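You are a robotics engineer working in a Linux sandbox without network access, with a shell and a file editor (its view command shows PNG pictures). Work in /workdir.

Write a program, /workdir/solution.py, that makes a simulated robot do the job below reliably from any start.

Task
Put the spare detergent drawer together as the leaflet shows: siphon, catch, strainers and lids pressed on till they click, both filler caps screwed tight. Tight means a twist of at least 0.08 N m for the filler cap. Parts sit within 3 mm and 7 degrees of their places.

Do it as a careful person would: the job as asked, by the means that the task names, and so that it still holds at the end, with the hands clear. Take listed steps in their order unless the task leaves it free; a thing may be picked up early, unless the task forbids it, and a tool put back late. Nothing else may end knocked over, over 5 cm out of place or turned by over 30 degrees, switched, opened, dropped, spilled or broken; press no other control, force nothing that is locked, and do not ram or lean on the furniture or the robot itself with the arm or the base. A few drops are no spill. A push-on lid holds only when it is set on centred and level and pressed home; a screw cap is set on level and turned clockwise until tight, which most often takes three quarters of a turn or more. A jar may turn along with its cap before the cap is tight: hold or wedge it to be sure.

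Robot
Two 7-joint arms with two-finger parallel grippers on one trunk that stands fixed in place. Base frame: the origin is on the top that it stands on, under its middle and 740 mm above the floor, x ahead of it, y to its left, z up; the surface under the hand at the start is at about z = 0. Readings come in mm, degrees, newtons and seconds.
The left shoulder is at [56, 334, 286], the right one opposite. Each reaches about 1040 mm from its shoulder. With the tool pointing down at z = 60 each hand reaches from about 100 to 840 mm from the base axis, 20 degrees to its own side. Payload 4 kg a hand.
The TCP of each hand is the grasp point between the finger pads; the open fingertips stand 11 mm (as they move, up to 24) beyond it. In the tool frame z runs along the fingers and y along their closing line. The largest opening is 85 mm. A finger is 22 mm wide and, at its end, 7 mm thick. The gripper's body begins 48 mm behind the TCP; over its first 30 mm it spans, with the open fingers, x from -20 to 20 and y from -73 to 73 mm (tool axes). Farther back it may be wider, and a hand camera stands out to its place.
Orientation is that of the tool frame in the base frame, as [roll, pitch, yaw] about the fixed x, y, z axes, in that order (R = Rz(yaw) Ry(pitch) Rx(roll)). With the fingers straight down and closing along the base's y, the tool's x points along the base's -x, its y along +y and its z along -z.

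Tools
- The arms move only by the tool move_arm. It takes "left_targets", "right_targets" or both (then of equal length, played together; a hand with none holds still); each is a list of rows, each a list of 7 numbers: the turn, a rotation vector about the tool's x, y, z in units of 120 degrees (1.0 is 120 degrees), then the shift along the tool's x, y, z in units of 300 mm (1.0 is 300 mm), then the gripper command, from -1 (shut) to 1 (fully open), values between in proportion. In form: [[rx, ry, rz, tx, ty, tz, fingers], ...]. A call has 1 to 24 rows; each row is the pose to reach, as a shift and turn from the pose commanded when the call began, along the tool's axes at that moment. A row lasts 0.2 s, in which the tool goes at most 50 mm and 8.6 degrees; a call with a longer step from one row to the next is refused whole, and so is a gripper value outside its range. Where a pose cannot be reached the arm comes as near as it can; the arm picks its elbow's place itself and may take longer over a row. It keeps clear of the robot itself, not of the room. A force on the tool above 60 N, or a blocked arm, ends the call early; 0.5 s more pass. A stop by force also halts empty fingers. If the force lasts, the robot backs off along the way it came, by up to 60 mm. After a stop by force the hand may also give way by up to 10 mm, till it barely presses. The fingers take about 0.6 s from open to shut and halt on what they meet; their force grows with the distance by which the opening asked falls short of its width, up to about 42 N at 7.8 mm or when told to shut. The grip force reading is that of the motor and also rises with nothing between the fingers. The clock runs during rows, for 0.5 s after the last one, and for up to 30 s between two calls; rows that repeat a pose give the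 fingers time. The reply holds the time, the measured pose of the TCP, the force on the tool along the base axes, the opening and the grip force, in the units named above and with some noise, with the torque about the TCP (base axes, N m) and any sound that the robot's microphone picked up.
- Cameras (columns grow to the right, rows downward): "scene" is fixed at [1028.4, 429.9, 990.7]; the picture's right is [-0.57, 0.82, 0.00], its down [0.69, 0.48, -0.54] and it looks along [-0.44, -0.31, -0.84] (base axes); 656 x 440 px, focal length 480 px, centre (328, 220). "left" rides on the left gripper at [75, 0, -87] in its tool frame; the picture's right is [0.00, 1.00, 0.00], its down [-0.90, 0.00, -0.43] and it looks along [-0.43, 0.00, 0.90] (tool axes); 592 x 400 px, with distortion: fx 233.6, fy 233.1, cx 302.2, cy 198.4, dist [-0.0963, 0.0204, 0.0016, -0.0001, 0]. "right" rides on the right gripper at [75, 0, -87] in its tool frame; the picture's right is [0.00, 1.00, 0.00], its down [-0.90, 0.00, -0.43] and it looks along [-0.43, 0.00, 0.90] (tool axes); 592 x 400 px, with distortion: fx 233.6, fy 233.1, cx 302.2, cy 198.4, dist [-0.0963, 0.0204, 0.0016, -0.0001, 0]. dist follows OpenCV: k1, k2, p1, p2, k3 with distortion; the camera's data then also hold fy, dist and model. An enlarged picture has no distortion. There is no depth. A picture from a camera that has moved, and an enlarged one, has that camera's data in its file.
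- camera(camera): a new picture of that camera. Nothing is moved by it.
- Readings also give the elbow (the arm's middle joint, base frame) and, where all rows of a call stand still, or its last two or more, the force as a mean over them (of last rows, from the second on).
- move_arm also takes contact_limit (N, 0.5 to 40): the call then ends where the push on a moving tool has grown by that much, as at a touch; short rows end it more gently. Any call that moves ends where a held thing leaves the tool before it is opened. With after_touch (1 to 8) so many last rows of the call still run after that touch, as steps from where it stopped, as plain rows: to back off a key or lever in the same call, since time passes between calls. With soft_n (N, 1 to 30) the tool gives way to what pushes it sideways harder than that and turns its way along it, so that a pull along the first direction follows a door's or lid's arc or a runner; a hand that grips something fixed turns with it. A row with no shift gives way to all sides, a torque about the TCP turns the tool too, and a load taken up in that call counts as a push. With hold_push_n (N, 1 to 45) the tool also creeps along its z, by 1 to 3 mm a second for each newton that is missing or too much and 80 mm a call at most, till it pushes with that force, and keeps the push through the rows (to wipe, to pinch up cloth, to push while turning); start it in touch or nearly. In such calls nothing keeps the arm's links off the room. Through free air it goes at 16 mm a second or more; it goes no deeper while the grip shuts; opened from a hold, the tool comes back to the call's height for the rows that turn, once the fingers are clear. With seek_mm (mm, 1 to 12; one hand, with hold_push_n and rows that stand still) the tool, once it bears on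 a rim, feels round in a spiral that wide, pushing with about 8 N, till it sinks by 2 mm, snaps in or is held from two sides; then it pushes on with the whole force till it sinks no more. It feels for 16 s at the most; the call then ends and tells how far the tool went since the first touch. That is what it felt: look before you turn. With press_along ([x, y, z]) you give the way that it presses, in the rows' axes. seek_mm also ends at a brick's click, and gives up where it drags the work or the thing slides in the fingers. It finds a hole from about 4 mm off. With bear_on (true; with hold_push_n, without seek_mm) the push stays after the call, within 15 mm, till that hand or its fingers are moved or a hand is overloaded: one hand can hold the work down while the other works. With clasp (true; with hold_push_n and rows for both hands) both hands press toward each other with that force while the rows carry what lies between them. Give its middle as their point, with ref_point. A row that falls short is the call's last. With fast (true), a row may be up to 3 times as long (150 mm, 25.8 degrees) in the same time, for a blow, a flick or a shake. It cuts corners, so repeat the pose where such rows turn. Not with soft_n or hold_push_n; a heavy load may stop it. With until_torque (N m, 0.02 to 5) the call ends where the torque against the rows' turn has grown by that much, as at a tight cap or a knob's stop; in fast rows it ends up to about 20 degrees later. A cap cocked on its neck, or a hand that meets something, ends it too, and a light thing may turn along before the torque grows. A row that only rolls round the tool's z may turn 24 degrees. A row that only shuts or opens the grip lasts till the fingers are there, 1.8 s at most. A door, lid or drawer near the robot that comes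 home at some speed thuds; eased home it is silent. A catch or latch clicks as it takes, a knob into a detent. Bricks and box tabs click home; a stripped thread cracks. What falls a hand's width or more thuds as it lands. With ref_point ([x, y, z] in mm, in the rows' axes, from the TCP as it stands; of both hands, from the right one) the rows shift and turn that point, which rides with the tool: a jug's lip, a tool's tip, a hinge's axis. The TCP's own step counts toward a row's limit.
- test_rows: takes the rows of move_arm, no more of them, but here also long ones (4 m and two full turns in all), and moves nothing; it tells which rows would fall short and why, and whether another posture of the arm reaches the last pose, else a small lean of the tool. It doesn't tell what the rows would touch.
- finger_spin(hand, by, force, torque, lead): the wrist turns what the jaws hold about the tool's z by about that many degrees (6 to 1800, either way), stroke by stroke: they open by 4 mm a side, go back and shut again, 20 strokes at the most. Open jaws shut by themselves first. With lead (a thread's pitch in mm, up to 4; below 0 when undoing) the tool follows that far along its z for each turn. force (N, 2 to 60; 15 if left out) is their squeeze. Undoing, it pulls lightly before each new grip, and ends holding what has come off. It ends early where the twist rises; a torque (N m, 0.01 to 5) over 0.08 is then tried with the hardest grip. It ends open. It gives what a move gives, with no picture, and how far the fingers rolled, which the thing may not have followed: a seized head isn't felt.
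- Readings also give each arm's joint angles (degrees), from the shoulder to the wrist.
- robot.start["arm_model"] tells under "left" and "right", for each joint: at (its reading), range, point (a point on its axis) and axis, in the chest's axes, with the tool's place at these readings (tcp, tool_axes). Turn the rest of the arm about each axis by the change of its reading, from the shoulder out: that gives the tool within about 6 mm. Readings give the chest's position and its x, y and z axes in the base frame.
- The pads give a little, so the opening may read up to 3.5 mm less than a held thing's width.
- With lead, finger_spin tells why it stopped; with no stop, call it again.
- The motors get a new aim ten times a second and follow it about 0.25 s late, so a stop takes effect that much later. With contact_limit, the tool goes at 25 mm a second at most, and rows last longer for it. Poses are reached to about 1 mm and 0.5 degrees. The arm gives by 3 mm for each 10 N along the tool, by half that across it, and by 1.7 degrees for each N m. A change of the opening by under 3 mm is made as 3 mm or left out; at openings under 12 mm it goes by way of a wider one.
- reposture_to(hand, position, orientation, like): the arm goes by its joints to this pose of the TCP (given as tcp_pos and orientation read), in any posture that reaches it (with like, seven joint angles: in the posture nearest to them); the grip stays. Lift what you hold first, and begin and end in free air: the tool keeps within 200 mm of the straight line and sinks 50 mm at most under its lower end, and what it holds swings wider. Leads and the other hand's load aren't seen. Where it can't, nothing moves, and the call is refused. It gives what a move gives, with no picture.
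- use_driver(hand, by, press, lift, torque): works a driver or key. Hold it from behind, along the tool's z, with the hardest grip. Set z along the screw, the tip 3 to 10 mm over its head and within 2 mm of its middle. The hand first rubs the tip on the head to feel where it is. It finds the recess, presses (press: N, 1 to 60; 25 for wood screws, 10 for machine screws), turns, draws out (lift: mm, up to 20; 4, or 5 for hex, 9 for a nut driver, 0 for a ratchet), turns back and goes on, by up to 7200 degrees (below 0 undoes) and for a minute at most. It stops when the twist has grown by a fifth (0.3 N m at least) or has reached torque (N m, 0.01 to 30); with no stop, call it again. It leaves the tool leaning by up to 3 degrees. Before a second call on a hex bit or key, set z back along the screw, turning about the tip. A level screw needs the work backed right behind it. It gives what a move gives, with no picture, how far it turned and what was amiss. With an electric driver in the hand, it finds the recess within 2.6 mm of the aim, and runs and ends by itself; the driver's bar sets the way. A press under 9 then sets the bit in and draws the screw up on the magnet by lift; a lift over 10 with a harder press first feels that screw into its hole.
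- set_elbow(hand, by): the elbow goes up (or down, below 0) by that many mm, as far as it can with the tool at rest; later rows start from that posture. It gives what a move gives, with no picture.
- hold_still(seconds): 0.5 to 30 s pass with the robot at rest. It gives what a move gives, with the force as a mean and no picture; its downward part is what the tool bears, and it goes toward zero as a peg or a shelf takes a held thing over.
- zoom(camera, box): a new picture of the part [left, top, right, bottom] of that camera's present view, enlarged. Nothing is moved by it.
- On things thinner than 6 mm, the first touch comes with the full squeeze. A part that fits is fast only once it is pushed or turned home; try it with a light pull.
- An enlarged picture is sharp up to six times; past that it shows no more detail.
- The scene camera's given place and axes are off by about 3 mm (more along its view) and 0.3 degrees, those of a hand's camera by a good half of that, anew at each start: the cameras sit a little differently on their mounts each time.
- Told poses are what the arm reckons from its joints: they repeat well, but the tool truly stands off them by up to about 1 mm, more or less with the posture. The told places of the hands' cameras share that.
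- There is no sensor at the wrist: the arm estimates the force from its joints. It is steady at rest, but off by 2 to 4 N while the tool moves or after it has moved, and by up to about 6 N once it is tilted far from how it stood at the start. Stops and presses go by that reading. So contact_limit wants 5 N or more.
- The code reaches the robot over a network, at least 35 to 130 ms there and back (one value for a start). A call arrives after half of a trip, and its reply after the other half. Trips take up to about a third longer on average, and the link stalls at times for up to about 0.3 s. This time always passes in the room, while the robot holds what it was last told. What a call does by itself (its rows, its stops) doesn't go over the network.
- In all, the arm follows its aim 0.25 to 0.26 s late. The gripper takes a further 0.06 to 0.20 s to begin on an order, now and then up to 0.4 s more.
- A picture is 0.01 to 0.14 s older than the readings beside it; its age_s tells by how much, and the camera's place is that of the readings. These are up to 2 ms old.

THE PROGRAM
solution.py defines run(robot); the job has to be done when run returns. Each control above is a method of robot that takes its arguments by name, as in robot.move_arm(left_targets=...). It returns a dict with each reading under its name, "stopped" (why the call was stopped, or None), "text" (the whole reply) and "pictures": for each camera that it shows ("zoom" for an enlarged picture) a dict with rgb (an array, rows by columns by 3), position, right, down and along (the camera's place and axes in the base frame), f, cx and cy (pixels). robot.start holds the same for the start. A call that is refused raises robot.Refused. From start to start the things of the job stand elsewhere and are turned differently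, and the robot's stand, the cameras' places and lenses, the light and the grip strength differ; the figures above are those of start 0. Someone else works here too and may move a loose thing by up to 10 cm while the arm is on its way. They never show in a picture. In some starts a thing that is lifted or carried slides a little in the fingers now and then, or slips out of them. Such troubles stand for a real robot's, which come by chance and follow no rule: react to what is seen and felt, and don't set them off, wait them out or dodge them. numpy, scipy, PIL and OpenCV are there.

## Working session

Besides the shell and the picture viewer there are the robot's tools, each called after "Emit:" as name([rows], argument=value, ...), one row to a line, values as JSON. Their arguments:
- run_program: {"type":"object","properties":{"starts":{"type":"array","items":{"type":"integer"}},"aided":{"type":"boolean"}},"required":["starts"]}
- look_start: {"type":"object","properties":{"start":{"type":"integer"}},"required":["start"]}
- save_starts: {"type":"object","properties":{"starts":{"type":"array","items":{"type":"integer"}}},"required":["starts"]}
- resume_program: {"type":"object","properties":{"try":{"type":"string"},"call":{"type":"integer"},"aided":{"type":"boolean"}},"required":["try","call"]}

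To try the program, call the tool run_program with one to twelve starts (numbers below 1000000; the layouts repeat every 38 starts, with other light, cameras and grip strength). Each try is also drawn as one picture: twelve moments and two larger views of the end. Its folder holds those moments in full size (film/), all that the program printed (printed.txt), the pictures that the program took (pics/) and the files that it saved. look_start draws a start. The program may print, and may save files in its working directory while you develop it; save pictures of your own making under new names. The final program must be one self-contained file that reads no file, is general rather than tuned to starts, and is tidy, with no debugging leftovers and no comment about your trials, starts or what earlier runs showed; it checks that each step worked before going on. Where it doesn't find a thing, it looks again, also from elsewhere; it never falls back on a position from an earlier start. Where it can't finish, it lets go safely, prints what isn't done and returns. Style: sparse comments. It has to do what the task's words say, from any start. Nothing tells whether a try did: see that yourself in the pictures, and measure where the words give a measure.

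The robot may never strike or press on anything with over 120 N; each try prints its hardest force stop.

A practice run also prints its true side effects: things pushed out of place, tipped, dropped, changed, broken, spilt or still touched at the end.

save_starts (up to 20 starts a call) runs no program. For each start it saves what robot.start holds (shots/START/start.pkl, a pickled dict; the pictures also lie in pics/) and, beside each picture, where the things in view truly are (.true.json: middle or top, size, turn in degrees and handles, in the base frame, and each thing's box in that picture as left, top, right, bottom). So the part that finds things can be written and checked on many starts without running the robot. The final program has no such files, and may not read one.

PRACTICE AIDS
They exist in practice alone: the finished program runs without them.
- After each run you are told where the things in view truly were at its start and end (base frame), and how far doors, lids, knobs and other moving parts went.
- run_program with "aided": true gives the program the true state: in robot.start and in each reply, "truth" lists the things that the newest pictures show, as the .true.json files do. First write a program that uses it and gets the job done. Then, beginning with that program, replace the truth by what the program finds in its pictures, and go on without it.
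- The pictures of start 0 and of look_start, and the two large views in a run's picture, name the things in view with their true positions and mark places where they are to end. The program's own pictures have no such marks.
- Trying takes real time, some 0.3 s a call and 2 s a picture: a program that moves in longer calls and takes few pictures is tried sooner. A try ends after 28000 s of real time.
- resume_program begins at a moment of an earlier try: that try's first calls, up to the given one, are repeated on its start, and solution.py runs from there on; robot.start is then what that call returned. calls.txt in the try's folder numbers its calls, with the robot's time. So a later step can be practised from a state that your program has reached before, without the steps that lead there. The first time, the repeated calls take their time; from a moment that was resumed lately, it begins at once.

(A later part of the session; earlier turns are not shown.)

```bash
cd /workdir && export OPENBLAS_NUM_THREADS=1; python3 t22.py; ./tr 028_start106 | head -24 | cut -c1-110; for s in 85 95; do ./tr 028_start$s | grep -B3 "no free way" | head -12; done
```

```text
left [104.  38.  -4.  51.   5.  65.  88.] [  90.   50.   40.   98. -114.   21.   93.] [-125. -353.  345.] [ 376. -305.  118.] other [42. 33. -2. 90.  3. 57. 44.] [423.   1. 156.]
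obst [15. 15.] other [116.  75.] wall [ 88. 211.] low [312.  93.]
0
right now: obst [15.] other [116.] wall [260.] [131.]
[[ -50.  330.]
 [ -50. -330.]
 [ -35. -385.]
 [   5. -425.]
 [ 222. -525.]
 [ 287. -543.]
 [ 352. -525.]
 [ 742. -300.]
 [ 743. -300.]
 [ 743. -299.]
 [ 767.  110.]
 [ 767.  110.]
 [ 620.  367.]
 [ 573.  415.]
 [ 495.  444.]
 [ 260.  525.]
 [ 222.  535.]
 [ 185.  525.]
 [   5.  425.]
 [ -35.  385.]]
 0.0 #0 survey
 3.0 #56 search
 35.0 #64 take powder flap cost 5 right
 35.0 #64 make_way left
 54.6 #77 insert powder flap
 73.0 #94 take release catch cost 16 left
 90.4 #108 hand_over release catch
 90.4 #108 make_way right
 114.4 #124 insert release catch
 114.4 #124 make_way left
 143.5 #148 take siphon cap cost 12 left
 143.5 #148 make_way right
 143.5 !! left hand has no free way
 143.5 #148 recover siphon cap
 143.5 #148 take siphon cap cost 12 left
 143.5 #148 make_way right
 143.5 !! left hand has no free way
 143.5 #148 recover siphon cap
 143.5 #148 take siphon cap cost 14 left
 143.5 #148 make_way right
 143.5 !! left hand has no free way
 143.5 #148 recover siphon cap
 143.5 #148 take siphon cap cost 15 left
 143.5 #148 make_way right
 2.8 #49 search
 31.3 #51 make_way left
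 49.1 #58 make_way right
 49.1 !! left hand has no free way
 0.0 #0 survey
 3.3 #56 search
 3.3 #56 make_way right
 3.3 !! left hand has no free way
```

```bash
cd /workdir && cat > /tmp/a.py <<'E'
import re,glob,collections,numpy as np
D=collections.defaultdict(list)
for f in sorted(glob.glob('runs/028_*/log.txt')):
    for l in open(f):
        m=re.search(r'fit\d+ insert (.*?) +s=([\d.]+) n=(\d+) d=\[([^\]]*)\] r=\[([^\]]*)\]',l)
        if m: D[m.group(1)[:11]].append([float(m.group(2)),float(m.group(3)),*map(float,m.group(4).split()),*map(float,m.group(5).split())])
np.set_printoptions(precision=1,suppress=True,linewidth=200)
for k,v in D.items():
    v=np.array(v); print(k,len(v),'score %.2f..%.2f'%(v[:,0].min(),v[:,0].max()),'n',v[:,1].min(),'xy',np.hypot(v[:,2],v[:,3]).max().round(1),'z',np.sort(v[:,4]),'rot',np.abs(v[:,5:]).max())
E
python3 /tmp/a.py; grep -h "fit.* load " runs/028_*/log.txt | awk '{for(i=1;i<=NF;i++) if($i~/^s=/) print substr($i,3,3)}' | sort | uniq -c | tr '\n' ' '
```

```text
powder flap 11 score 0.59..0.77 n 156.0 xy 0.7 z [-2.  -1.4 -1.2 -1.  -1.  -0.9 -0.8 -0.8 -0.8 -0.7 -0.6] rot 1.3
release cat 10 score 0.91..0.99 n 68.0 xy 0.7 z [-0.5 -0.4 -0.3  0.2  0.2  0.3  0.3  0.4  0.4  1.4] rot 0.9
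siphon cap 8 score 0.62..0.72 n 158.0 xy 0.8 z [0.8 0.8 0.8 1.  1.  1.  1.1 1.2] rot 0.3
detergent t 8 score 0.85..0.92 n 480.0 xy 0.7 z [-0.8 -0.5 -0.4 -0.3 -0.3 -0.2 -0.1  0.3] rot 0.5
softener ta 8 score 0.71..0.84 n 348.0 xy 0.7 z [-0.   0.5  0.5  0.6  0.7  1.1  1.4  1.9] rot 0.5
strainer of 13 score 0.61..0.64 n 134.0 xy 1.2 z [0.9 1.1 1.1 1.3 1.5 1.6 1.6 1.6 1.7 1.8 1.9 2.  2.1] rot 0.5
detergent l 6 score 0.56..0.71 n 511.0 xy 1.8 z [0.7 1.4 1.7 1.9 2.  4.8] rot 0.6
softener li 6 score 0.52..0.69 n 516.0 xy 1.0 z [1.2 1.3 1.4 1.4 1.7 1.7] rot 0.7
filler cap  12 score 0.51..0.62 n 173.0 xy 1.4 z [0.8 1.4 1.6 1.7 2.  2.  2.2 2.3 2.4 2.6 2.8 2.9] rot 0.6
drawer fron 5 score 0.55..0.71 n 539.0 xy 0.4 z [-0.3 -0.2 -0.2 -0.1  0.1] rot 2.2
```

```bash
cd /workdir && export OPENBLAS_NUM_THREADS=1; cat > /tmp/a.py <<'E'
exec(open('dev/off.py').read())
np.set_printoptions(precision=1,suppress=True,linewidth=200)
R='runs/028_start78'; job=state(R+'/state0144.pkl'); h=job.hands[0]; p=job.parts[1]
ns=[n for n in picmap(R) if 144<n<154]; print(ns)
def pg(x,y,top,tip,cx,cy,hh): return Solid(np.vstack([oblong(x,y,top),oblong(x,y,tip+hh),oblong(x-2*cx,y-2*cy,tip)]))
models={'now':p.shape,'both':Shape([block(26,18,(0,16),3),pg(12,8,1,-16,1.2,1.2,2)],step=1.5),'round':Shape([block(26,18,(0,16),3),block(12,8,(-16,3),1.5)],step=1.5),
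 'round2':Shape([block(26,18,(0,16),3),block(12,8,(-16,3),2)],step=1.5),'r4':Shape([block(26,18,(0,16),4),pg(12,8,1,-16,1.2,1.2,2)],step=1.5)}
for n in (ns[0],ns[3]):
  v=View(pic(R,n),h.mount,balance=h.balance); h.T=v.told@inverse(CAMERA); v.blockers=h.blockers()
  ray=unit(p.middle-v.eye)
  for k,s in models.items():
    F=fit(s,p.T,[v],np.c_[spread(1,1),np.r_[5*ray,0,0,0]],p.kind.tint)
    print(n,k,'%.2f'%F.score,apply(F.T,s.middle)-p.middle,Rotation.from_matrix(F.T[:3,:3]@p.T[:3,:3].T).as_rotvec(degrees=True))
cv2.imwrite('/tmp/m.png',cv2.resize(pic(R,ns[0])['rgb'][50:260,190:400,::-1],None,fx=3,fy=3,interpolation=cv2.INTER_CUBIC))
E
python3 /tmp/a.py
```

```text
[146, 147, 148, 151, 152, 153]Traceback (most recent call last):
  File "/tmp/a.py", line 12, in <module>
    F=fit(s,p.T,[v],np.c_[spread(1,1),np.r_[5*ray,0,0,0]],p.kind.tint)
  File "<string>", line 17, in fit
AttributeError: 'NoneType' object has no attribute 'f_code'
```

```bash
cd /workdir && export OPENBLAS_NUM_THREADS=1; sed -i 's/F=fit(/F=_fit(/' /tmp/a.py; python3 /tmp/a.py
```

```text
[146, 147, 148, 151, 152, 153]
146 now 0.84 [ 0.2 -0.  -0. ] [-0.1  0.   0. ]
146 both 0.77 [-1.7 -0.3  0.8] [0.  2.  0.4]
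146 round 0.82 [ 0.7  0.1 -0.3] [ 0.3 -0.5  0.3]
146 round2 0.81 [ 0.3  0.1 -0.1] [0.2 0.1 0.3]
146 r4 0.75 [-3.6 -0.3  1.9] [-0.9  0.  -0.5]
151 now 0.78 [ 0.2  0.  -0. ] [0.1 0.1 0. ]
151 both 0.72 [-1.7 -0.3  0.8] [0.1 2.  0.3]
151 round 0.76 [-1.3 -0.3  0.7] [-0.   1.7  0.4]
151 round2 0.75 [-1.9 -0.4  0.9] [0.1 2.2 0.6]
151 r4 0.72 [-3.6 -0.3  1.9] [-0.7 -0.  -0.4]
```

View /tmp/m.png

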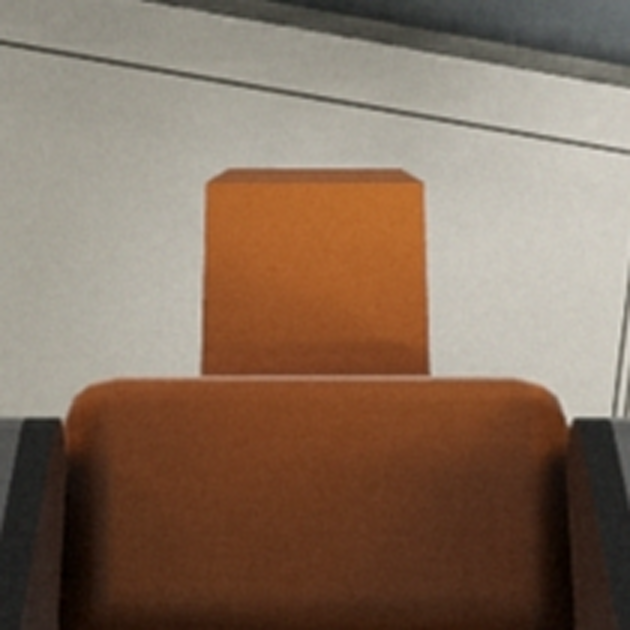

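```bash
cd /workdir && export OPENBLAS_NUM_THREADS=1; cat > /tmp/a.py <<'E'
exec(open('dev/off.py').read())
import re
np.set_printoptions(precision=1,suppress=True,linewidth=200)
def pg(x,y,top,tip,c,hh): return Solid(np.vstack([oblong(x,y,top),oblong(x,y,tip+hh),oblong(x-2*c,y-2*c,tip)]))
cases=[]
for R in sorted(glob.glob('runs/028_*'))+sorted(glob.glob('runs/027_*')):
    L=open(R+'/log.txt').read()
    m=re.search(r'#(\d+) take release catch cost \d+ (\w+)\n(?:.*\n){2,8}?.*#(\d+) (insert|hand_over|set_down) release',L)
    if not m: continue
    a,b=int(m.group(1)),int(m.group(3)); job=state(R+f'/state{a:04d}.pkl'); h=job.hands[m.group(2)=='right']; p=job.parts[1]
    ns=[n for n in picmap(R) if a<n<=b]
    v=View(pic(R,ns[-2]),h.mount,balance=h.balance); h.T=v.told@inverse(CAMERA); h.opening=34; v.blockers=h.blockers()[:1]
    F=_fit(p.shape,p.T,[v],spread((3,3,.2),(.2,.2,5)),p.kind.tint)
    if F.score>.55: cases.append((v,F.T))
print(len(cases))
for r,c,hh,top in [(3,1.2,2,16),(3,1,1.5,16),(3,1.2,1.5,16),(2.5,1.2,2,16),(3.5,1.2,2,16),(4,1.2,2,16),(3,1.5,2,16),(3,1.5,1.5,16),(3.5,1.2,1.5,16),(0,0,0,0)]:
    s=Shape([block(26,18,(0,top),r),pg(12,8,1,-16,c,hh)],step=1.5) if r else p.shape
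    sc=[];dz=[]
    for v,T in cases:
        ray=unit(apply(T,s.middle)-v.eye)
        sc.append(_fit(s,T,[v],spread((1,1,.1),(.2,.2,1)),p.kind.tint).score)
        F=_fit(s,T,[v],np.c_[spread((1,1,.1),(.2,.2,1)),np.r_[4*ray,0,0,0]],p.kind.tint); dz.append((F.T-T)[:3,3]@ray)
    print(r,c,hh,top,'%.3f'%np.mean(sc),'depth %.1f +- %.1f'%(np.mean(dz),np.std(dz)))
E
python3 /tmp/a.py
```

```text
12
3 1.2 2 16 0.793 depth -0.1 +- 0.8
3 1 1.5 16 0.777 depth 0.4 +- 0.8
3 1.2 1.5 16 0.786 depth 0.1 +- 0.8
2.5 1.2 2 16 0.742 depth 0.5 +- 0.9
3.5 1.2 2 16 0.774 depth -0.7 +- 0.8
4 1.2 2 16 0.727 depth -1.2 +- 0.8
3 1.5 2 16 0.776 depth -0.5 +- 0.8
3 1.5 1.5 16 0.777 depth -0.2 +- 0.8
3.5 1.2 1.5 16 0.771 depth -0.5 +- 0.8
0 0 0 0 0.778 depth 0.5 +- 0.8
```

```bash
cd /workdir && grep -h " low s=" runs/02[2-8]_*/log.txt | sed 's/.*s=\([0-9.]*\) w=\([-0-9.]*\).*/\1 \2/' | awk '$2<0.3 || $1<0.45' | sort -n | tr '\n' ';'; echo; grep -h " low s=" runs/02[2-8]_*/log.txt | wc -l; grep -h TROUBLE runs/02[6-8]_*/log.txt | sed 's/.*TROUBLE//; s/left\|right/X/' | cut -c1-70 | sort | uniq -c | sort -rn
```

```text
0.05 0.00;0.14 -0.00;0.15 0.00;0.21 0.00;0.29 -0.00;0.30 0.30;0.40 0.10;0.52 0.05;0.53 0.20;0.54 0.21;0.56 0.01;0.56 0.12;0.56 0.15;0.56 0.25;0.56 0.28;0.57 0.04;0.57 0.12;0.57 0.14;0.58 0.26;0.58 0.26;0.60 0.28;0.61 0.21;0.62 0.25;0.63 0.28;0.64 0.26;0.64 0.28;0.65 0.19;
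167
     30  reposture_to was refused: it found no way there; nothing moved
     19  the X hand has no free way
      9  the siphon cap does not go into its place
      9  the release catch does not go into its place
      7  the strainer of the detergent tank is no longer where it was
      5  the X hand did not arrive: out of reach
      2  the release catch is no longer where it was
      2  the filler cap of the softener lid does not sit in the fingers as it 
      2  the detergent tank is no longer where it was
      2  the X hand did not arrive: stopped (right hand): the held thing left 
      1  the strainer of the detergent tank does not click
      1  the softener tank is no longer where it was
      1  the softener lid is no longer where it was
      1  the powder flap sticks on its way in
      1  the powder flap does not go into its place
      1  the drawer is not where it was
      1  the X hand did not arrive: stopped (left hand): the held thing left t
```

```bash
cd /workdir && cat > /tmp/p.py <<'E'
exec(open('dev/sub.py').read())
sub('src/b_parts.py',"oblong(x - 2.4, y, tip, at)","oblong(x - 2.4, y - 2.4, tip, at)","16, (0.9, 0.45), 'click'","16, (0.9, 0.8), 'click'","20.7, (1.0, 0.55))","20.7, (1.0, 0.8))")
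sub('src/e_hand.py',
"        self.fingers, self.clicks, self.calibrated = 1.0, 0, False\n","        self.fingers, self.clicks, self.calibrated = 1.0, 0, False\n        self.missed = []  # poses that the hand has failed to reach\n",
"        self.clicks += any(word in str(reply.get('heard')) for word in ('snap', 'click'))\n",
"        heard = str(reply.get('heard'))\n        self.clicks += ('snap' in heard or 'click' in heard) - ('pop' in heard)\n",
"""        self.expect(self.feel(T, step, **options), T)

    def push(self, force, rows=8, roll=0.0):
        \"\"\"Press straight down with a force, perhaps rolling clockwise; the hand then still presses.\"\"\"
        targets = self.rows(self.aim @ pose(turn(Z, roll)), stay=rows - 1)
""","""        reply = self.feel(T, step, **options)
        if not reply['stopped'] and not self.is_at(T, 2):
            reply = self.feel(T, step, **options)
        self.expect(reply, T)

    def push(self, force, rows=7, roll=0.0, aside=0.0):
        \"\"\"Press straight down with a force, perhaps rolling or shifting; the hand then still presses.\"\"\"
        targets = self.rows(shifted(self.aim @ pose(turn(Z, roll)), aside), stay=rows - 1)
""",
"""        if reply['stopped'] or not self.is_at(T, 4):
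""","""        if reply['stopped'] or not self.is_at(T, 4):
            self.missed.append(T)
""")
between('src/e_hand.py',"        if bow > 150 or","    def boxes(self)","""        angles = Rotation.from_matrix(tools[-1, :3, :3]).as_euler('xyz', degrees=True)
        reply = None
        if bow < 150 and places[:, 2].min() > places[[0, -1], 2].min() - 30:
            with contextlib.suppress(Trouble):
                reply = self.call('reposture_to', tools[-1], hand=self.name, position=places[-1].tolist(),
                                  orientation=angles.tolist(), like=goal.tolist())
        if reply:
            self.expect(reply, tools[-1])
        elif splits and np.abs(goal - self.q).max() > 15:
            self.swing(path[4], splits - 1)
            self.swing(goal, splits - 1)
        else:
            self.move(tools[-1])

""")
sub('src/e_hand.py',"def swing(self, goal):","def swing(self, goal, splits=5):","in pieces that keep the tool near its chord","in pieces that the robot accepts")
sub('src/f_plan.py',
"""                cost[live] += np.where(gap < 0, np.inf, 0.03 * (20 - gap))
""","""                cost[live] += np.where(gap < 0, np.inf, 0.03 * np.maximum(15 - gap, 0) ** 2)
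""",
"""                cost[live] -= 0.03 * np.minimum(self.wall_gap(links, False), 0)
""","""                cost[live] -= 0.03 * np.minimum(self.wall_gap(links, False), 0)
            risk = 0.012 * (30 - gripper_boxes(40).at(T).gap(self.fixtures, 30.0)) ** 2
            for missed in hand.missed:
                apart = np.linalg.norm(T[:, :3, 3] - missed[:3, 3], axis=1) / 70 + angle_between(T, missed) / 40
                risk += 8 * np.exp(-apart ** 2)
            cost += np.repeat(risk, len(SWIVELS))
""",
'''        """High postures of a hand that keep well away from some boxes, the nearest first."""''',
'''        """High postures of a hand, on its own side, that keep well away from some boxes; the nearest first."""''',
"""        cost = np.abs(q - hand.q).max(1) - 1.2 * gap
        return q[gap > 25][np.argsort(cost[gap > 25])]
""","""        side = hand.arm.forward(q)[2][:, 1, 3] * np.sign(hand.arm.shoulder[1])
        cost = np.abs(q - hand.q).max(1) - 1.2 * gap + 6 * np.maximum(25 - gap, 0) + 0.5 * np.maximum(120 - side, 0)
        return q[np.argsort(cost)]
""",
"best = min(filter(None, self.relays(takes)), key","best = min(filter(None, self.relays(takes, True)), key")
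between('src/h_sight.py',"        if lift > 2:","    def make_way","""        goal = shifted(hand.aim, lift * Z)
        if lift > 2 and (reply := hand.feel(goal))['stopped']:
            hand.expect(reply, goal)

    def travel(self, hand, T, q, then=None):
        \"\"\"Go through free air to a tool pose; the other arm makes way for it and for the pose that follows.\"\"\"
        room, q = self.room, hand.arm.follow(q, T, 6)[0]
        if np.abs(q - hand.q).max() < 6 and hand.is_at(T, 25):
            return hand.move(T)
        ends = q if then is None else np.r_[q, hand.arm.follow(q, then, 6)[0]]
        meeting = hand.other.load is not None
        free = meeting or hand.body(ends).gap(room.other_arm(hand, 25)).min() > 15
        way = room.route(hand, q[0]) if free else None
        for entangled in (False, True):
            if way is None and entangled:
                self.make_way(hand, room.other_arm(hand, 0))
            if way is None and not meeting:
                self.make_way(hand.other, hand.body(np.r_[np.linspace(hand.q, q[0], 4)[1:3], ends]).flat())
            if way is None and (entangled or not meeting):
                way = room.route(hand, q[0])
        if way is None:
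            hand.missed.append(T)
            raise Trouble(f'the {hand.name} hand has no free way')
        try:
            for posture in way:
                hand.swing(posture)
        except Trouble:
            hand.missed.append(T)
            raise

""")
sub('src/h_sight.py',
"""                if thing and found.worth > self.LIKELY and overlap < 8:
                    thing.put(found.T)
                    thing.trust = found.worth + sum(trust for old, T, trust in former if old.kind is kind
                                                    and np.linalg.norm(apply(T, kind.shape.middle) - thing.middle) < 8)
""","""                before = sum(trust for old, T, trust in former if old.kind is kind
                             and np.linalg.norm(apply(T, kind.shape.middle) - apply(found.T, kind.shape.middle)) < 8)
                if thing and overlap < 8 and (found.worth > self.LIKELY or before > self.SURE and found.score > self.SHARP):
                    thing.put(found.T)
                    thing.trust = before + found.worth
""",
"that settle where a thing is\n","that settle where a thing is\n    SHARP = 0.48  # the score of edges that show a known thing even in a shadow\n")
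sub('src/i_job.py',"if found.worth < 0.15:","if found.worth < 0.15 and found.score < self.SHARP:")
between('src/i_job.py',"        guesses = random.normal(size=(600","    def is_tight","""        guesses = random.normal(size=(900, 2)) * 0.7 + random.normal(size=(900, 1)) * 0.8 * (unit(ahead) @ seat)[:2]
        guesses = np.r_[[[0, 0]], guesses[:700], np.clip(2.2 * guesses[700:], -4.5, 4.5)]
        chances = np.ones(len(guesses))
        nearness = np.exp(-(((guesses[:, None] - guesses) / part.play) ** 2).sum(-1) / 2)
        for attempt in range(20):
            spot = seat[:, :2] @ guesses[(nearness @ chances).argmax() if attempt else 0]
            hand.move(shifted(tool(part.entry + 2.5), spot), 6)
            hand.feel(shifted(tool(part.entry - 4), spot), 1.2, contact_limit=6)
            if part.offset[2] < part.entry - 3:
                return
            chances *= 1 - 0.95 * np.exp(-(((guesses - part.offset[:2]) / part.play) ** 4).sum(-1))
        raise Trouble(f'the {part.name} does not go into its place')

    def press(self, hand, clicks):
        \"\"\"Push harder and harder until there is a click, making up for the arm's giving way sideways.\"\"\"
        start, rest = hand.T[:3, 3], hand.force
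        aside, per_newton = np.zeros(3), np.zeros(3)
        for force in (12, 20, 28, 36, 45):
            if hand.clicks > clicks:
                break
            hand.push(force, aside=force * per_newton - aside)
            aside = force * per_newton
            per_newton = (aside + ((hand.force - rest) / 7 + start - hand.T[:3, 3]) * (1, 1, 0)) / force
        if hand.clicks <= clicks:
            hand.feel(shifted(hand.aim, -1.5 * Z), 0.5, 3)
        hand.push(8, 4, aside=-0.75 * aside)
        return hand.clicks > clicks

    def press_on_top(self, hand, part, clicks):
        \"\"\"Press a part that stands in its seat with the shut fingertips.\"\"\"
        top = apply(part.home, part.shape.high * Z)
        self.rise(hand, top[2] + 20)
        hand.grip(0)
        tip = apply(hand.T, (-9 * np.clip(4 * hand.T[2, 0], -1, 1), 0, fingertip(0)))
        over = shifted(hand.T, top - tip)
        hand.move(shifted(over, 10 * Z), 10)
        hand.feel(shifted(over, -4 * Z), 2, contact_limit=6)
        return self.press(hand, clicks)

""")
between('src/i_job.py',"        if part.joint == 'screw':\n            self.screw","    def better_place","""        if part.joint == 'screw':
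            self.screw(hand, part)
        elif part.joint == 'click':
            self.press(hand, clicks)
            self.let_go(hand, part.parent)
            part.put(part.home, part.parent)
            if hand.clicks <= clicks and not self.press_on_top(hand, part, clicks):
                raise Trouble(f'the {part.name} does not click')
        else:
            if part.offset[2] > 2:
                hand.push(12)
                hand.push(1, 5)
            if part.offset[2] > 3.5:
                raise Trouble(f'the {part.name} sticks on its way in')
            self.let_go(hand, part.parent)
        part.put(part.home, part.parent)
        part.fast = True
        self.rise(hand, 130)
        self.check_drawer(hand, part)
        if part.joint == 'loose':
            views = [hand.look(around(part.shape, part.T, 10))]
            if self.measure(part, views, spread((0.7, 0.7, 2), 1)).score < 0.2:
                part.forget()
                raise Trouble(f'the {part.name} has not stayed in its place')

""")
sub('src/i_job.py',"""        for hand in self.hands:
            self.rise(hand)

    def bring""","""        for hand in self.hands:
            with contextlib.suppress(Trouble):
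                self.rise(hand)

    def bring""")
sub('dev/spy.py','_QUIET=("identify",)','_QUIET=("identify","calibrate")',"'press','screw','search'","'press','press_on_top','screw','search'","('make_way','is_tight','press','screw')","('make_way','is_tight','press','press_on_top','screw')","'chest axes','pictures'","'chest axes','stops so far','pictures'")
E
python3 /tmp/p.py && cat dev/lib.py && python3 dev/build.py dev/spy.py dev/e9.py
```

```text
import glob,json,pickle,sys,time,os
os.chdir('/workdir'); sys.path.insert(0,'/workdir')
SRC=''.join(open(f).read() for f in sorted(glob.glob('src/*.py')))
open('/tmp/all.py','w').write(SRC); exec(compile(SRC,'/tmp/all.py','exec'))
exec(open('dev/truth.py').read())
from ortho import load
from mont import mont
from lay import things as truth_of
np.set_printoptions(precision=2,suppress=True,linewidth=170)
def draw(view,items,sc=1,gam=.7,others=()):
    im=(255*(np.clip(view.rgb,0,255)/255)**gam).astype(np.uint8)[:,:,::-1].copy()
    im=cv2.resize(im,None,fx=sc,fy=sc,interpolation=cv2.INTER_CUBIC)
    for shape,T in items:
        at,al,out,ln,rim=shape.edges_from(apply(inverse(T),view.eye)); at=apply(T,at)
        if not len(at): continue
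        s=view.sees(at,others); px=(view.project(at[s])[0]+.5)*sc-.5
        for (u,v),r in zip(px,rim[s]): cv2.circle(im,(int(u*16),int(v*16)),12,(0,0,255) if r else (0,255,255),-1,cv2.LINE_AA,4)
    return im
```

```bash
cd /workdir && cat > /tmp/p.py <<'E'
exec(open('dev/sub.py').read())
sub('src/i_job.py',"-1.5 * Z), 0.5, 3)","-2.5 * Z), 0.5, 3)","        self.scan(hand, hand.look(), [part])\n","        if part.base is None:\n            self.scan(hand, hand.look(), [part])\n")
sub('dev/fake.py',
"            if not ok[0] or h.arm.room(q)[0]<0: stop='fell short'; break\n","            if not ok[0] or h.arm.room(q)[0]<0 or s.near_body(h,q)[0]<min(0,s.near_body(h,h.q[None])[0]-.5): print('   short',h.name,ok,h.arm.room(q),s.near_body(h,q)); break\n",
"    def move_arm(","""    def near_body(s,h,q):
        g=gripper_boxes(int(h.opening)).at(h.arm.forward(q)[2]); o=h.other; b=o.arm.links(o.q[None])[0]
        return np.minimum(g.gap(s.room.fixtures)-9,(h.arm.links(q)[0]+g).gap(Boxes(b.poses[0],b.half,b.margin))+5)
    def move_arm(""",
"        for h in s.H.values(): h.off=","        s.room=Room(list(s.H.values()),s.leaflet,[])\n        for h in s.H.values(): h.off=",
"                        if not t.fast: t.put(t.T,h)\n","                        if not t.fast: t.put(t.T,h)\n                        elif 'flap' in t.name: s.tray.put(s.tray.T,h)\n",
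"        if t is None or t.base is not h: return\n","        if s.tray.base is h: s.tray.put(s.tray.T)\n        if t is None or t.base is not h: return\n",
"        h=s.H[hand]; s.t+=np.abs","""        h=s.H[hand]; nb=s.near_body(h,np.linspace(h.q,like,20))
        if nb.min()<min(0,nb[0]-.5) or np.abs(h.q-like).max()>60 and np.random.uniform()<.1: raise s.Refused('no way %.0f'%nb.min())
        s.t+=np.abs""",
"k['hold_push_n']>20 and","k['hold_push_n']>19 and",
"    for c in code: exec(c)\n","    for c in code: exec(c)\n    np.random.seed(lay)\n    if 'fast' in sys.argv: exec(open('/workdir/dev/fast.py').read())\n",
"        s.leaflet,s.tray,s.block,s.parts=the_things(); TT=truth_of(i);","""        s.leaflet,s.tray,s.block,s.parts=the_things(); s.TT=TT=truth_of(i)
        if mirror:
            for t in TT: t['centre'][1]*=-1; t['yaw']=180-t['yaw']
       """,
"        s.start=pickle.load(","        i,mirror=i%38,i>=38\n        s.start=pickle.load(")
E
python3 /tmp/p.py; cat > dev/fast.py <<'E'
# truth in place of vision, for planning tests
def _true(t,near=None):
    if t.name in('tray','leaflet','block'): return getattr(R,t.name).T
    same=[p for p in R.parts if p.shape.reach==t.shape.reach]
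    at=t.middle if t.known else t.last_seen
    p=min(same,key=lambda p:np.linalg.norm(p.middle-at)+(1000*p.fast if not t.fast and t.base is None else 0))
    if not t.known: return p.T
    S=p.T@t.kind.symmetries; T=S[angle_between(S,t.T).argmin()]
    return T
def _survey(self):
    for h in self.hands: h.set_fingers(85); h.feel(shifted(h.T,max(420-h.T[2,3],0)*Z))
    for a,b in zip([self.leaflet,self.tray,self.block]+self.parts,[R.leaflet,R.tray,R.block]+R.parts):
        if b.known: a.put(b.T); a.trust=1.; self.room.take_in(a)
    for b in R.TT:
        if b['name']=='dish brush': self.room.clutter.append(Shape([block(*b['size'])]).boxes.at(pose(turn(Z,b['yaw']),b['centre'])))
    for a,b in itertools.combinations(self.parts,2):
        if a.kind is b.kind and (a.middle-b.middle)@(a.home-b.home)[:3,3]<0: a.local,b.local=b.local,a.local
def _scan2(self,hand,whole,things,*a):
    for t in things: t.put(_true(t))
def _measure(self,t,*a,**k):
    F=Fit(_true(t),.9); F.worth=.9
    if np.linalg.norm(apply(F.T,t.shape.middle)-t.middle)>8: F.worth=F.score=0
    return F
def _search(self,wanted,*a,**k):
    for t in wanted: t.put(_true(t)); t.trust=1.
Job.survey=_survey; Job.scan=_scan2; Job.measure=Job.identify=_measure; Job.search=_search
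Job.check_load=lambda self,h: h.load.put(_true(h.load),h)
Job.check_drawer=lambda self,h,p: self.tray.put(R.tray.T)
Hand.look=lambda self,p=None: None
def dump(job): pass
E
export OPENBLAS_NUM_THREADS=1; (time python3 dev/fake.py 30 dev/spy.py dev/e9.py fast) 2>&1 | tail; python3 dev/fake.py 49 dev/spy.py dev/e9.py fast 2>&1 | tail -5
```

```text
   BUMP left filler cap of the softener lid 406.89902272745246
   BUMP left filler cap of the softener lid 418.86366498072726
   BUMP left filler cap of the softener lid 425.9444392472306
The drawer is put together.
30 time 483 cpu 58 not in: []

real	0m58.142s
user	0m57.643s
sys	0m0.363s
   BUMP left softener tank 567.9830963271237
   BUMP left softener tank 568.6830963271237
Stopped: the strainer of the softener tank does not get to its place.
Not done: strainer of the softener tank, detergent lid, softener lid, filler cap of the detergent lid, filler cap of the softener lid, drawer front.
49 time 582 cpu 130 not in: ['detergent lid', 'softener lid', 'filler cap of the detergent lid', 'filler cap of the softener lid', 'drawer front']
```

```bash
cd /workdir && grep -v "cont=\|hold=\|snap\| press " /tmp/f49/log.txt | cut -c1-100 | sed -n 1,42p; grep -v "cont=\|hold=\|snap\| press " /tmp/f30/log.txt | tail -12 | cut -c1-100
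```

```text
   2.6 #2 take powder flap cost 3 right
   2.6 #2 make_way left
  14.0 #11 insert powder flap
  14.0 #11 make_way left
  27.6 #20 take release catch cost 25 left
  27.6 #20 make_way right
  40.0   TROUBLE the left hand did not arrive: out of reach
  40.0 #27 recover release catch
  40.7 #28 take release catch cost 28 left
  53.1   TROUBLE the left hand did not arrive: out of reach
  53.1 #33 recover release catch
  53.8 #34 take release catch cost 34 left
  61.3 #42 set_down release catch cost 26 left
  69.2 #47 take release catch cost 14 right
  69.2 #47 make_way left
  93.9 #58 insert release catch
  93.9 #58 make_way left
 116.0 #71 take siphon cap cost 12 left
 116.0 #71 make_way right
 128.8 #81 hand_over siphon cap
 148.7 #92 insert siphon cap
 148.7 #92 make_way left
 171.4 #106 take detergent tank cost 3 right
 179.6 #114 insert detergent tank
 191.9 #122 take softener tank cost 6 left
 191.9 #122 make_way right
 210.2 #132 insert softener tank
 222.6 #140 take strainer of the detergent tank cost 15 left
 231.7 #148 hand_over strainer of the detergent tank
 246.6 #156 insert strainer of the detergent tank
 246.6 #156 make_way left
 266.8 #168 take strainer of the softener tank cost 13 left
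 266.8 #168 make_way right
 279.3 #177 hand_over strainer of the softener tank
 291.4 #185 insert strainer of the softener tank
 291.4 #185 make_way left
 317.9 #202 press_on_top right strainer of the softener tank
 335.4   TROUBLE the strainer of the softener tank does not click
 335.4 #213 recover strainer of the softener tank
 336.3 #214 take strainer of the softener tank cost 3 right
 342.7 #222 insert strainer of the softener tank
 345.3 #224 insert strainer of the softener tank
 390.6 #244 is_tight left
 397.9 #251 take filler cap of the softener lid cost 21 left
 408.7 #259 set_down filler cap of the softener lid cost 18 left
 420.0 #265 take filler cap of the softener lid cost 5 left
 427.7 #273 insert filler cap of the softener lid
 435.0 #279 screw left filler cap of the softener lid
 455.7   #281 finger_spin the twist at the wrist rose {'fingers rolled': 100}
 455.7 #281 is_tight left
 463.0 #288 take drawer front cost 2 left
 471.3 #296 insert drawer front
 483.0 #304 withdraw
 483.0 cpu 57.923304864
```

```bash
cd /workdir && cat > /tmp/p.py <<'E'
exec(open('dev/sub.py').read())
sub('dev/fake.py',"and not getattr(h.held,'snapped',0): heard={'heard':'snap'}; h.held.snapped=1","and not getattr(s.seat_of(h.held)[0],'snapped',1-(s.seat_of(h.held)[0] is not None)): heard={'heard':'snap'}; s.seat_of(h.held)[0].snapped=1",
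"if t is not h.held and body","if t is not h.held and not(t.kind.turns>4 and np.linalg.norm(t.middle-h.T[:3,3])<50) and body")
E
python3 /tmp/p.py; cat > fastall <<'E'
#!/bin/bash
# planning test over layouts (38.. = mirrored); results in /tmp/fast/
export OPENBLAS_NUM_THREADS=1; rm -rf /tmp/fast; mkdir -p /tmp/fast
echo $@ | tr ' ' '\n' | xargs -P 2 -I{} sh -c 'timeout 900 python3 /workdir/dev/fake.py {} dev/spy.py dev/e9.py fast > /tmp/fast/{}.txt 2>&1'
E
chmod +x fastall; cp -r src /tmp/src_033
cat > dev/e14.py <<'E'
def run(robot):
    job=restore(robot,STATE); _p=Job.press; n=[0]
    def press(self,hand,clicks):
        n[0]+=1
        if n[0]==1: return False
        return _p(self,hand,clicks)
    if FORCE_TOP: Job.press=press
    try: job.bring(next(p for p in job.parts if not p.fast))
    except Exception: log(traceback.format_exc()[-500:])
E
echo "FORCE_TOP=0" > /tmp/f0.py; echo "FORCE_TOP=1" > /tmp/f1.py; python3 dev/build.py dev/spy.py runs/028_start80/state0351.pkl /tmp/f0.py dev/e14.py; nohup ./fastall $(seq 0 37) >/dev/null 2>&1 &
```

```text
(no output)
```

Emit:
resume_program(try="028_start80", call=351)

```text
start 80: the program ran to its end; ended at 782 s after 288 calls; force stops 0; side effects: none; picture: runs/033_start80/film.png
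truly, at the start (base frame, mm): detergent drawer tray middle [257.0, -317.0, 23.0], turned 90.0 degrees; powder flap middle [447.0, -125.0, 32.0], turned 16.0 degrees; drawer front middle [456.0, -573.0, 37.0], turned -79.0 degrees; detergent tank middle [268.0, -156.0, 30.0], turned -107.0 degrees; softener tank middle [225.0, -452.0, 30.0], turned 84.0 degrees; siphon cap middle [370.0, -532.0, 11.0], turned 170.0 degrees; release catch middle [460.0, -58.0, 9.0], turned 49.0 degrees; strainer middle [351.0, 12.0, 9.0], turned -169.0 degrees; detergent tank lid middle [149.0, 123.0, 11.0], turned 73.0 degrees; filler cap middle [432.0, 113.0, 8.0], turned 83.0 degrees; strainer middle [119.0, -662.0, 9.0], turned 128.0 degrees; softener tank lid middle [161.0, -541.0, 11.0], turned 103.0 degrees; filler cap middle [292.0, -556.0, 8.0], turned -4.0 degrees; catch block middle [428.0, 30.0, 9.0], turned -90.0 degrees; leaflet middle [630.0, -412.0, 133.0], turned -94.0 degrees; dish brush middle [648.0, 230.0, 20.0], turned -82.0 degrees
truly, at the end (base frame, mm): detergent drawer tray middle [261.0, -312.0, 23.0], turned 89.0 degrees; powder flap middle [262.0, -312.0, 36.0], turned 89.0 degrees; drawer front middle [456.0, -573.0, 37.0], turned -79.0 degrees; detergent tank middle [253.0, -369.0, 34.0], turned -90.0 degrees; softener tank middle [279.0, -256.0, 34.0], turned 90.0 degrees; siphon cap middle [181.0, -255.0, 37.0], turned 0.0 degrees; release catch middle [164.0, -311.0, 45.0], turned 90.0 degrees; strainer middle [351.0, 12.0, 9.0], turned -169.0 degrees; detergent tank lid middle [149.0, 123.0, 11.0], turned 73.0 degrees; filler cap middle [432.0, 113.0, 8.0], turned 83.0 degrees; strainer middle [253.0, -369.0, 32.0], turned -64.0 degrees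; softener tank lid middle [161.0, -541.0, 11.0], turned 103.0 degrees; filler cap middle [292.0, -556.0, 8.0], turned -4.0 degrees; leaflet middle [630.0, -412.0, 133.0], turned -94.0 degrees
```

```bash
cd /workdir && ./lg 033 130 | grep -v "fit.* drawer" | awk '/cont=6/{c++; if(c%5!=1) next} {print}' | head -90
```

```text
 0.0 #351 insert strainer of the detergent tank
 0.0 #351 make_way right
 380.4 fit1 load strainer s=0.10 n=133 d=[0.2 1.1 -0.6] r=[0 0 0]
 380.4 fit2 load strainer s=0.16 n=118 d=[0.1 0.1 0.5] r=[12 -0.3 0.1]
 380.4 fit3 load strainer s=0.16 n=118 d=[0.1 -0.3 0.2] r=[12.6 -0.2 0.2]
 380.4 TROUBLE the strainer of the detergent tank does not sit in the fingers as it should
 380.4 #354 recover strainer of the detergent tank
 382.1 #355 search
 385.1 scan left strainer of:0.22
 392.2 scan right strainer of:+0.30 d=[-0.9 -3.6 0.1] a=0
 392.2 #371 take strainer of the detergent tank cost 21 right
 398.9 scan right strainer of:-0.17 d=[40.1 1.3 0 ] a=180
 398.9 #380 take strainer of the detergent tank cost 26 right
 422.0 scan right strainer of:+0.00 d=[-40 0.1 0 ] a=180
 422.0 #389 take strainer of the detergent tank cost 21 right
 426.4 scan right strainer of:-0.01 d=[39.9 -0.2 0 ] a=180
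 426.4 #397 take strainer of the detergent tank cost 26 right
 449.0 scan right strainer of:+0.02 d=[-39.7 0.2 0 ] a=180
 449.0 #407 take strainer of the detergent tank cost 21 right
 453.5 scan right strainer of:-0.02 d=[39.8 -0.3 0 ] a=180
 453.5 #415 take strainer of the detergent tank cost 26 right
 476.2 scan right strainer of:+0.03 d=[-39.9 0.4 0 ] a=179
 476.2 #425 take strainer of the detergent tank cost 21 right
 480.7 scan right strainer of:-0.03 d=[39.9 -0.5 0 ] a=179
 480.7 #434 take strainer of the detergent tank cost 26 right
 503.6 scan right strainer of:-0.00 d=[-39.6 0.3 0 ] a=180
 503.6 #444 take strainer of the detergent tank cost 21 right
 508.1 scan right strainer of:-0.00 d=[39.6 -0.2 0 ] a=179
 508.1 #453 take strainer of the detergent tank cost 26 right
 531.4 scan right strainer of:-0.00 d=[-39.8 0.6 0 ] a=179
 531.4 #461 take strainer of the detergent tank cost 21 right
 535.8 scan right strainer of:+0.01 d=[40 -0.1 0 ] a=180
 535.8 #470 take strainer of the detergent tank cost 26 right
 558.6 scan right strainer of:-0.01 d=[-40 -0.3 0 ] a=180
 558.6 #480 take strainer of the detergent tank cost 21 right
 563.1 scan right strainer of:-0.01 d=[40 -0.3 0 ] a=179
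 563.1 #489 take strainer of the detergent tank cost 26 right
 585.3 scan right strainer of:+0.01 d=[-39.8 0.4 0 ] a=179
 585.3 #499 take strainer of the detergent tank cost 21 right
 589.7 scan right strainer of:-0.01 d=[39.7 -0.4 0 ] a=179
 589.7 #508 take strainer of the detergent tank cost 26 right
 612.2 scan right strainer of:+0.02 d=[-39.6 0.5 0 ] a=179
 612.2 #518 take strainer of the detergent tank cost 21 right
 616.8 scan right strainer of:-0.03 d=[39.7 -0.5 0 ] a=179
 616.8 #527 take strainer of the detergent tank cost 26 right
 638.7 scan right strainer of:+0.02 d=[-39.8 0.6 0 ] a=179
 638.7 #535 take strainer of the detergent tank cost 21 right
 643.0 scan right strainer of:+0.35 d=[ 0 0 0] a=0
 647.0 fit4 low s=0.56 w=0.28 d=[-0.2 -0.5 0.1]
 651.8 fit5 load strainer s=0.42 n=159 d=[-0.4 0.3 0 ] r=[0 -0.3 -0.5]
 651.8 fit6 load strainer s=0.43 n=159 d=[-0.4 0.2 0 ] r=[0 -0.2 -0.8]
 651.8 fit7 load strainer s=0.43 n=159 d=[-0.4 0.2 -0.1] r=[0 -0.2 -0.9]
 651.8 #552 hand_over strainer of the detergent tank
 651.8 #552 make_way left
 660.6 fit8 load strainer s=0.57 n=159 d=[0.1 0.4 0.2] r=[-0.1 0.2 -0.6]
 660.6 fit9 load strainer s=0.57 n=158 d=[0.1 0.3 0.3] r=[-0.1 0.2 -0.9]
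 671.4 fit10 hand_over strainer s=0.64 n=201 d=[0.5 2.3 -1.2] r=[0.3 0.1 0 ]
 672.6 fit11 hand_over strainer s=0.61 n=193 d=[-0.1 0.2 0 ] r=[-0.2 0 -0.2]
 678.5 fit12 load strainer s=0.45 n=210 d=[-0.4 -0.1 0.1] r=[-0.7 -0.1 -0.4]
 678.5 fit13 load strainer s=0.47 n=210 d=[-0.4 -0.8 0.3] r=[-0.4 0 -0.3]
 678.5 fit14 load strainer s=0.30 n=189 d=[3.7 -0.4 -9.6] r=[-26.1 -5 -10.8]
 678.5 #567 insert strainer of the detergent tank
 678.5 #567 make_way right
 686.5 #570 reposture_to stopped (left hand): the held thing left the tool {'heard': 'thud, thud'}
 686.5 TROUBLE the left hand did not arrive: stopped (left hand): the held thing left the tool; the commanded pose is now the meas
 686.5 #570 recover strainer of the detergent tank
 687.9 #571 search
 687.9 #571 make_way left
 694.5 scan right strainer of:0.31
 699.5 scan left strainer of:+0.23 d=[ 2.2 -1.4 0 ] a=0
 699.5 #584 take strainer of the detergent tank cost 18 right
 718.0 scan right strainer of:+0.35 d=[-1.5 -1 0.1] a=0
 722.3 fit15 low s=0.53 w=0.17 d=[-0.1 0 0.2]
 726.9 fit16 load strainer s=0.41 n=209 d=[-0.1 -0.3 0 ] r=[-0.2 -0.1 -0.3]
 726.9 fit17 load strainer s=0.42 n=208 d=[0 -0.2 -0.1] r=[-0.1 -0.1 -0.6]
 726.9 fit18 load strainer s=0.41 n=209 d=[0 -0.2 0 ] r=[-0.2 -0.1 -0.6]
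 726.9 #602 hand_over strainer of the detergent tank
 726.9 #602 make_way left
 737.0 fit19 load strainer s=0.53 n=179 d=[-0.2 0 0.4] r=[-0.1 0.4 0.2]
 737.0 fit20 load strainer s=0.53 n=186 d=[-0.3 -0.4 0.4] r=[-0.4 0.8 0.1]
 744.4 fit21 hand_over strainer s=0.60 n=167 d=[-0.5 0.5 0.7] r=[0 -0.2 -0.3]
 745.7 fit22 hand_over strainer s=0.56 n=183 d=[0.1 0.3 -0.3] r=[0.1 0 0.1]
 751.2 fit23 load strainer s=0.56 n=196 d=[0.1 -0.9 -0.4] r=[-0.1 0.1 -0.1]
 751.2 fit24 load strainer s=0.56 n=196 d=[0.1 -0.9 -0.4] r=[-0.1 0.1 -0.1]
 751.2 #617 insert strainer of the detergent tank
 751.2 #617 make_way right
 764.2 fit25 load strainer s=0.58 n=196 d=[-0.9 -0.6 0.2] r=[-0.1 0.2 0 ]
 764.2 fit26 load strainer s=0.58 n=196 d=[-0.9 -0.7 0.4] r=[0 0.2 0 ]
 767.3 fit29 load strainer s=0.52 n=196 d=[-0.9 -0.6 0.2] r=[-0.1 0.1 0 ]
 767.3 fit30 load strainer s=0.53 n=196 d=[-0.9 -0.7 0.7] r=[0 0.2 0 ]
```

```bash
cd /workdir && export OPENBLAS_NUM_THREADS=1; cat > /tmp/a.py <<'E'
exec(open('dev/off.py').read())
R='runs/033_start80'
print(open(R+'/calls.txt').read().split('\n')[0:2], sorted(picmap(R))[:60], len(glob.glob(R+'/pics/*_zoom.json')))
E
python3 /tmp/a.py; ls runs/033_start80/pics | head -8; ./lg 033 130 | tail -22 | grep -v "fit.* drawer"
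```

```text
['1 2.0 s move_arm', '2 2.0 s zoom'] [2, 4, 5, 6, 7, 8, 9, 10, 11, 12, 13, 14, 15, 16, 17, 18, 19, 20, 21, 22, 23, 24, 25, 26, 27, 28, 29, 30, 31, 32, 33, 34, 35, 36, 37, 38, 39, 40, 41, 42, 43, 44, 45, 46, 47, 48, 49, 50, 51, 52, 53, 54, 55, 56, 57, 58, 59, 60, 62, 63] 187
390_zoom.json
390_zoom.png
394_zoom.json
394_zoom.png
397_zoom.json
397_zoom.png
398_zoom.json
398_zoom.png
 751.2 fit23 load strainer s=0.56 n=196 d=[0.1 -0.9 -0.4] r=[-0.1 0.1 -0.1]
 751.2 fit24 load strainer s=0.56 n=196 d=[0.1 -0.9 -0.4] r=[-0.1 0.1 -0.1]
 751.2 #617 insert strainer of the detergent tank
 751.2 #617 make_way right
 764.2 fit25 load strainer s=0.58 n=196 d=[-0.9 -0.6 0.2] r=[-0.1 0.2 0 ]
 764.2 fit26 load strainer s=0.58 n=196 d=[-0.9 -0.7 0.4] r=[0 0.2 0 ]
 767.3 fit29 load strainer s=0.52 n=196 d=[-0.9 -0.6 0.2] r=[-0.1 0.1 0 ]
 767.3 fit30 load strainer s=0.53 n=196 d=[-0.9 -0.7 0.7] r=[0 0.2 0 ]
 771.0 #630 cont=6 off [-0.2 0.1 7.9] F [1.2 1.4 0.4] M [-0.35, 0.1, 0.09] o 18.0
 772.2 #631 cont=8 off [-0.7 0.1 1.4] F [0.1 2.8 5.4] M [-0.31, -0.06, 0.08] o 18.0
 772.2 #631 press left
 774.1 #632 hold=12 off [-1.7 0 1.1] F [-1.4 5.2 12.4] M [-0.15, -0.03, 0.08] o 18.0
 776.2 #633 hold=20 off [-2.6 -0.1 0.9] F [-0.4 7.4 20.3] M [-0.31, 0.06, 0.07] o 18.0
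 778.2 #634 move_arm {'heard': 'snap'}
 778.2 #634 hold=28 off [-3.1 -0.1 -0.2] F [-2.9 5.1 28.5] M [-0.06, -0.2, 0.12] o 18.0
 779.6 #635 hold=8 off [-2.8 0 -0.2] F [-2.2 0.3 9.1] M [-0.22, -0.36, 0.19] o 18.0
```

```bash
cd /workdir && export OPENBLAS_NUM_THREADS=1; sed -i 's/return dict(zip(calls,fs))/return dict(zip(calls[::-1],fs[::-1]))/' dev/off.py; cat > /tmp/a.py <<'E'
exec(open('dev/off.py').read())
R='runs/033_start80'
ns=[n for n in sorted(picmap(R)) if 371<n<=389]; print(ns)
A=state(R+'/state0380.pkl'); B=state(R+'/state0389.pkl'); pa=A.parts[5]; pb=B.parts[5]; print(pa.middle,pb.middle)
ims=[]
for n in ns:
    h=A.hands[1]; v=View(pic(R,n),h.mount,balance=h.balance)
    im=draw(v,[(pa.shape,pa.T)] ); cv2.putText(im,str(n),(5,20),0,.7,(0,255,255),2); ims.append(cv2.resize(im[:399],None,fx=.6,fy=.6,interpolation=cv2.INTER_AREA))
while len(ims)%4: ims.append(0*ims[0])
cv2.imwrite('/tmp/m.png',np.vstack([np.hstack(ims[i:i+4]) for i in range(0,len(ims),4)]))
E
python3 /tmp/a.py; sed -i 's/print(r\[14:\],part\[:9\],/print(r[14:],part[:9],"rad.F %.0f"%(F[-1][:2]@unit((h.T[:3,3]-h.arm.shoulder)[:2])),/' /tmp/d.py; python3 /tmp/d.py | awk '{for(i=1;i<=NF;i++){if($i=="rad.F")a=$(i+1); if($i=="lat")b=$(i+1); if($i=="rad")r=$(i+1)}; printf "%s:%s/%s ",r,a,b}'
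```

```text
[374, 375, 376, 377, 378, 379, 380, 383, 384, 385, 386, 387, 388, 389]
[  60.  -495.9    9. ] [  20.  -495.8    9.1]
736:-7/8 291:-3/3 225:-1/1 752:-8/8 655:-5/5 192:-4/4 491:-10/10 478:-9/9 440:-4/4 389:-6/6 461:-7/7 473:-8/8 462:-8/8 536:-7/7 573:-7/8 595:-8/8 674:-5/5 596:-7/7 672:-5/5 651:-12/12 597:-5/5 727:-14/14 473:-9/9 630:-9/9 677:-6/6 547:-6/6 645:-11/11 544:-6/6 198:-1/1 729:-12/12 321:-2/2 748:-9/9 634:-9/9 234:-2/2 636:-12/12 695:-15/15 314:-5/5 252:-2/2 220:1/2 252:-4/4 616:-5/5 319:-4/4 787:-7/7 663:-5/5 761:-7/7 
```

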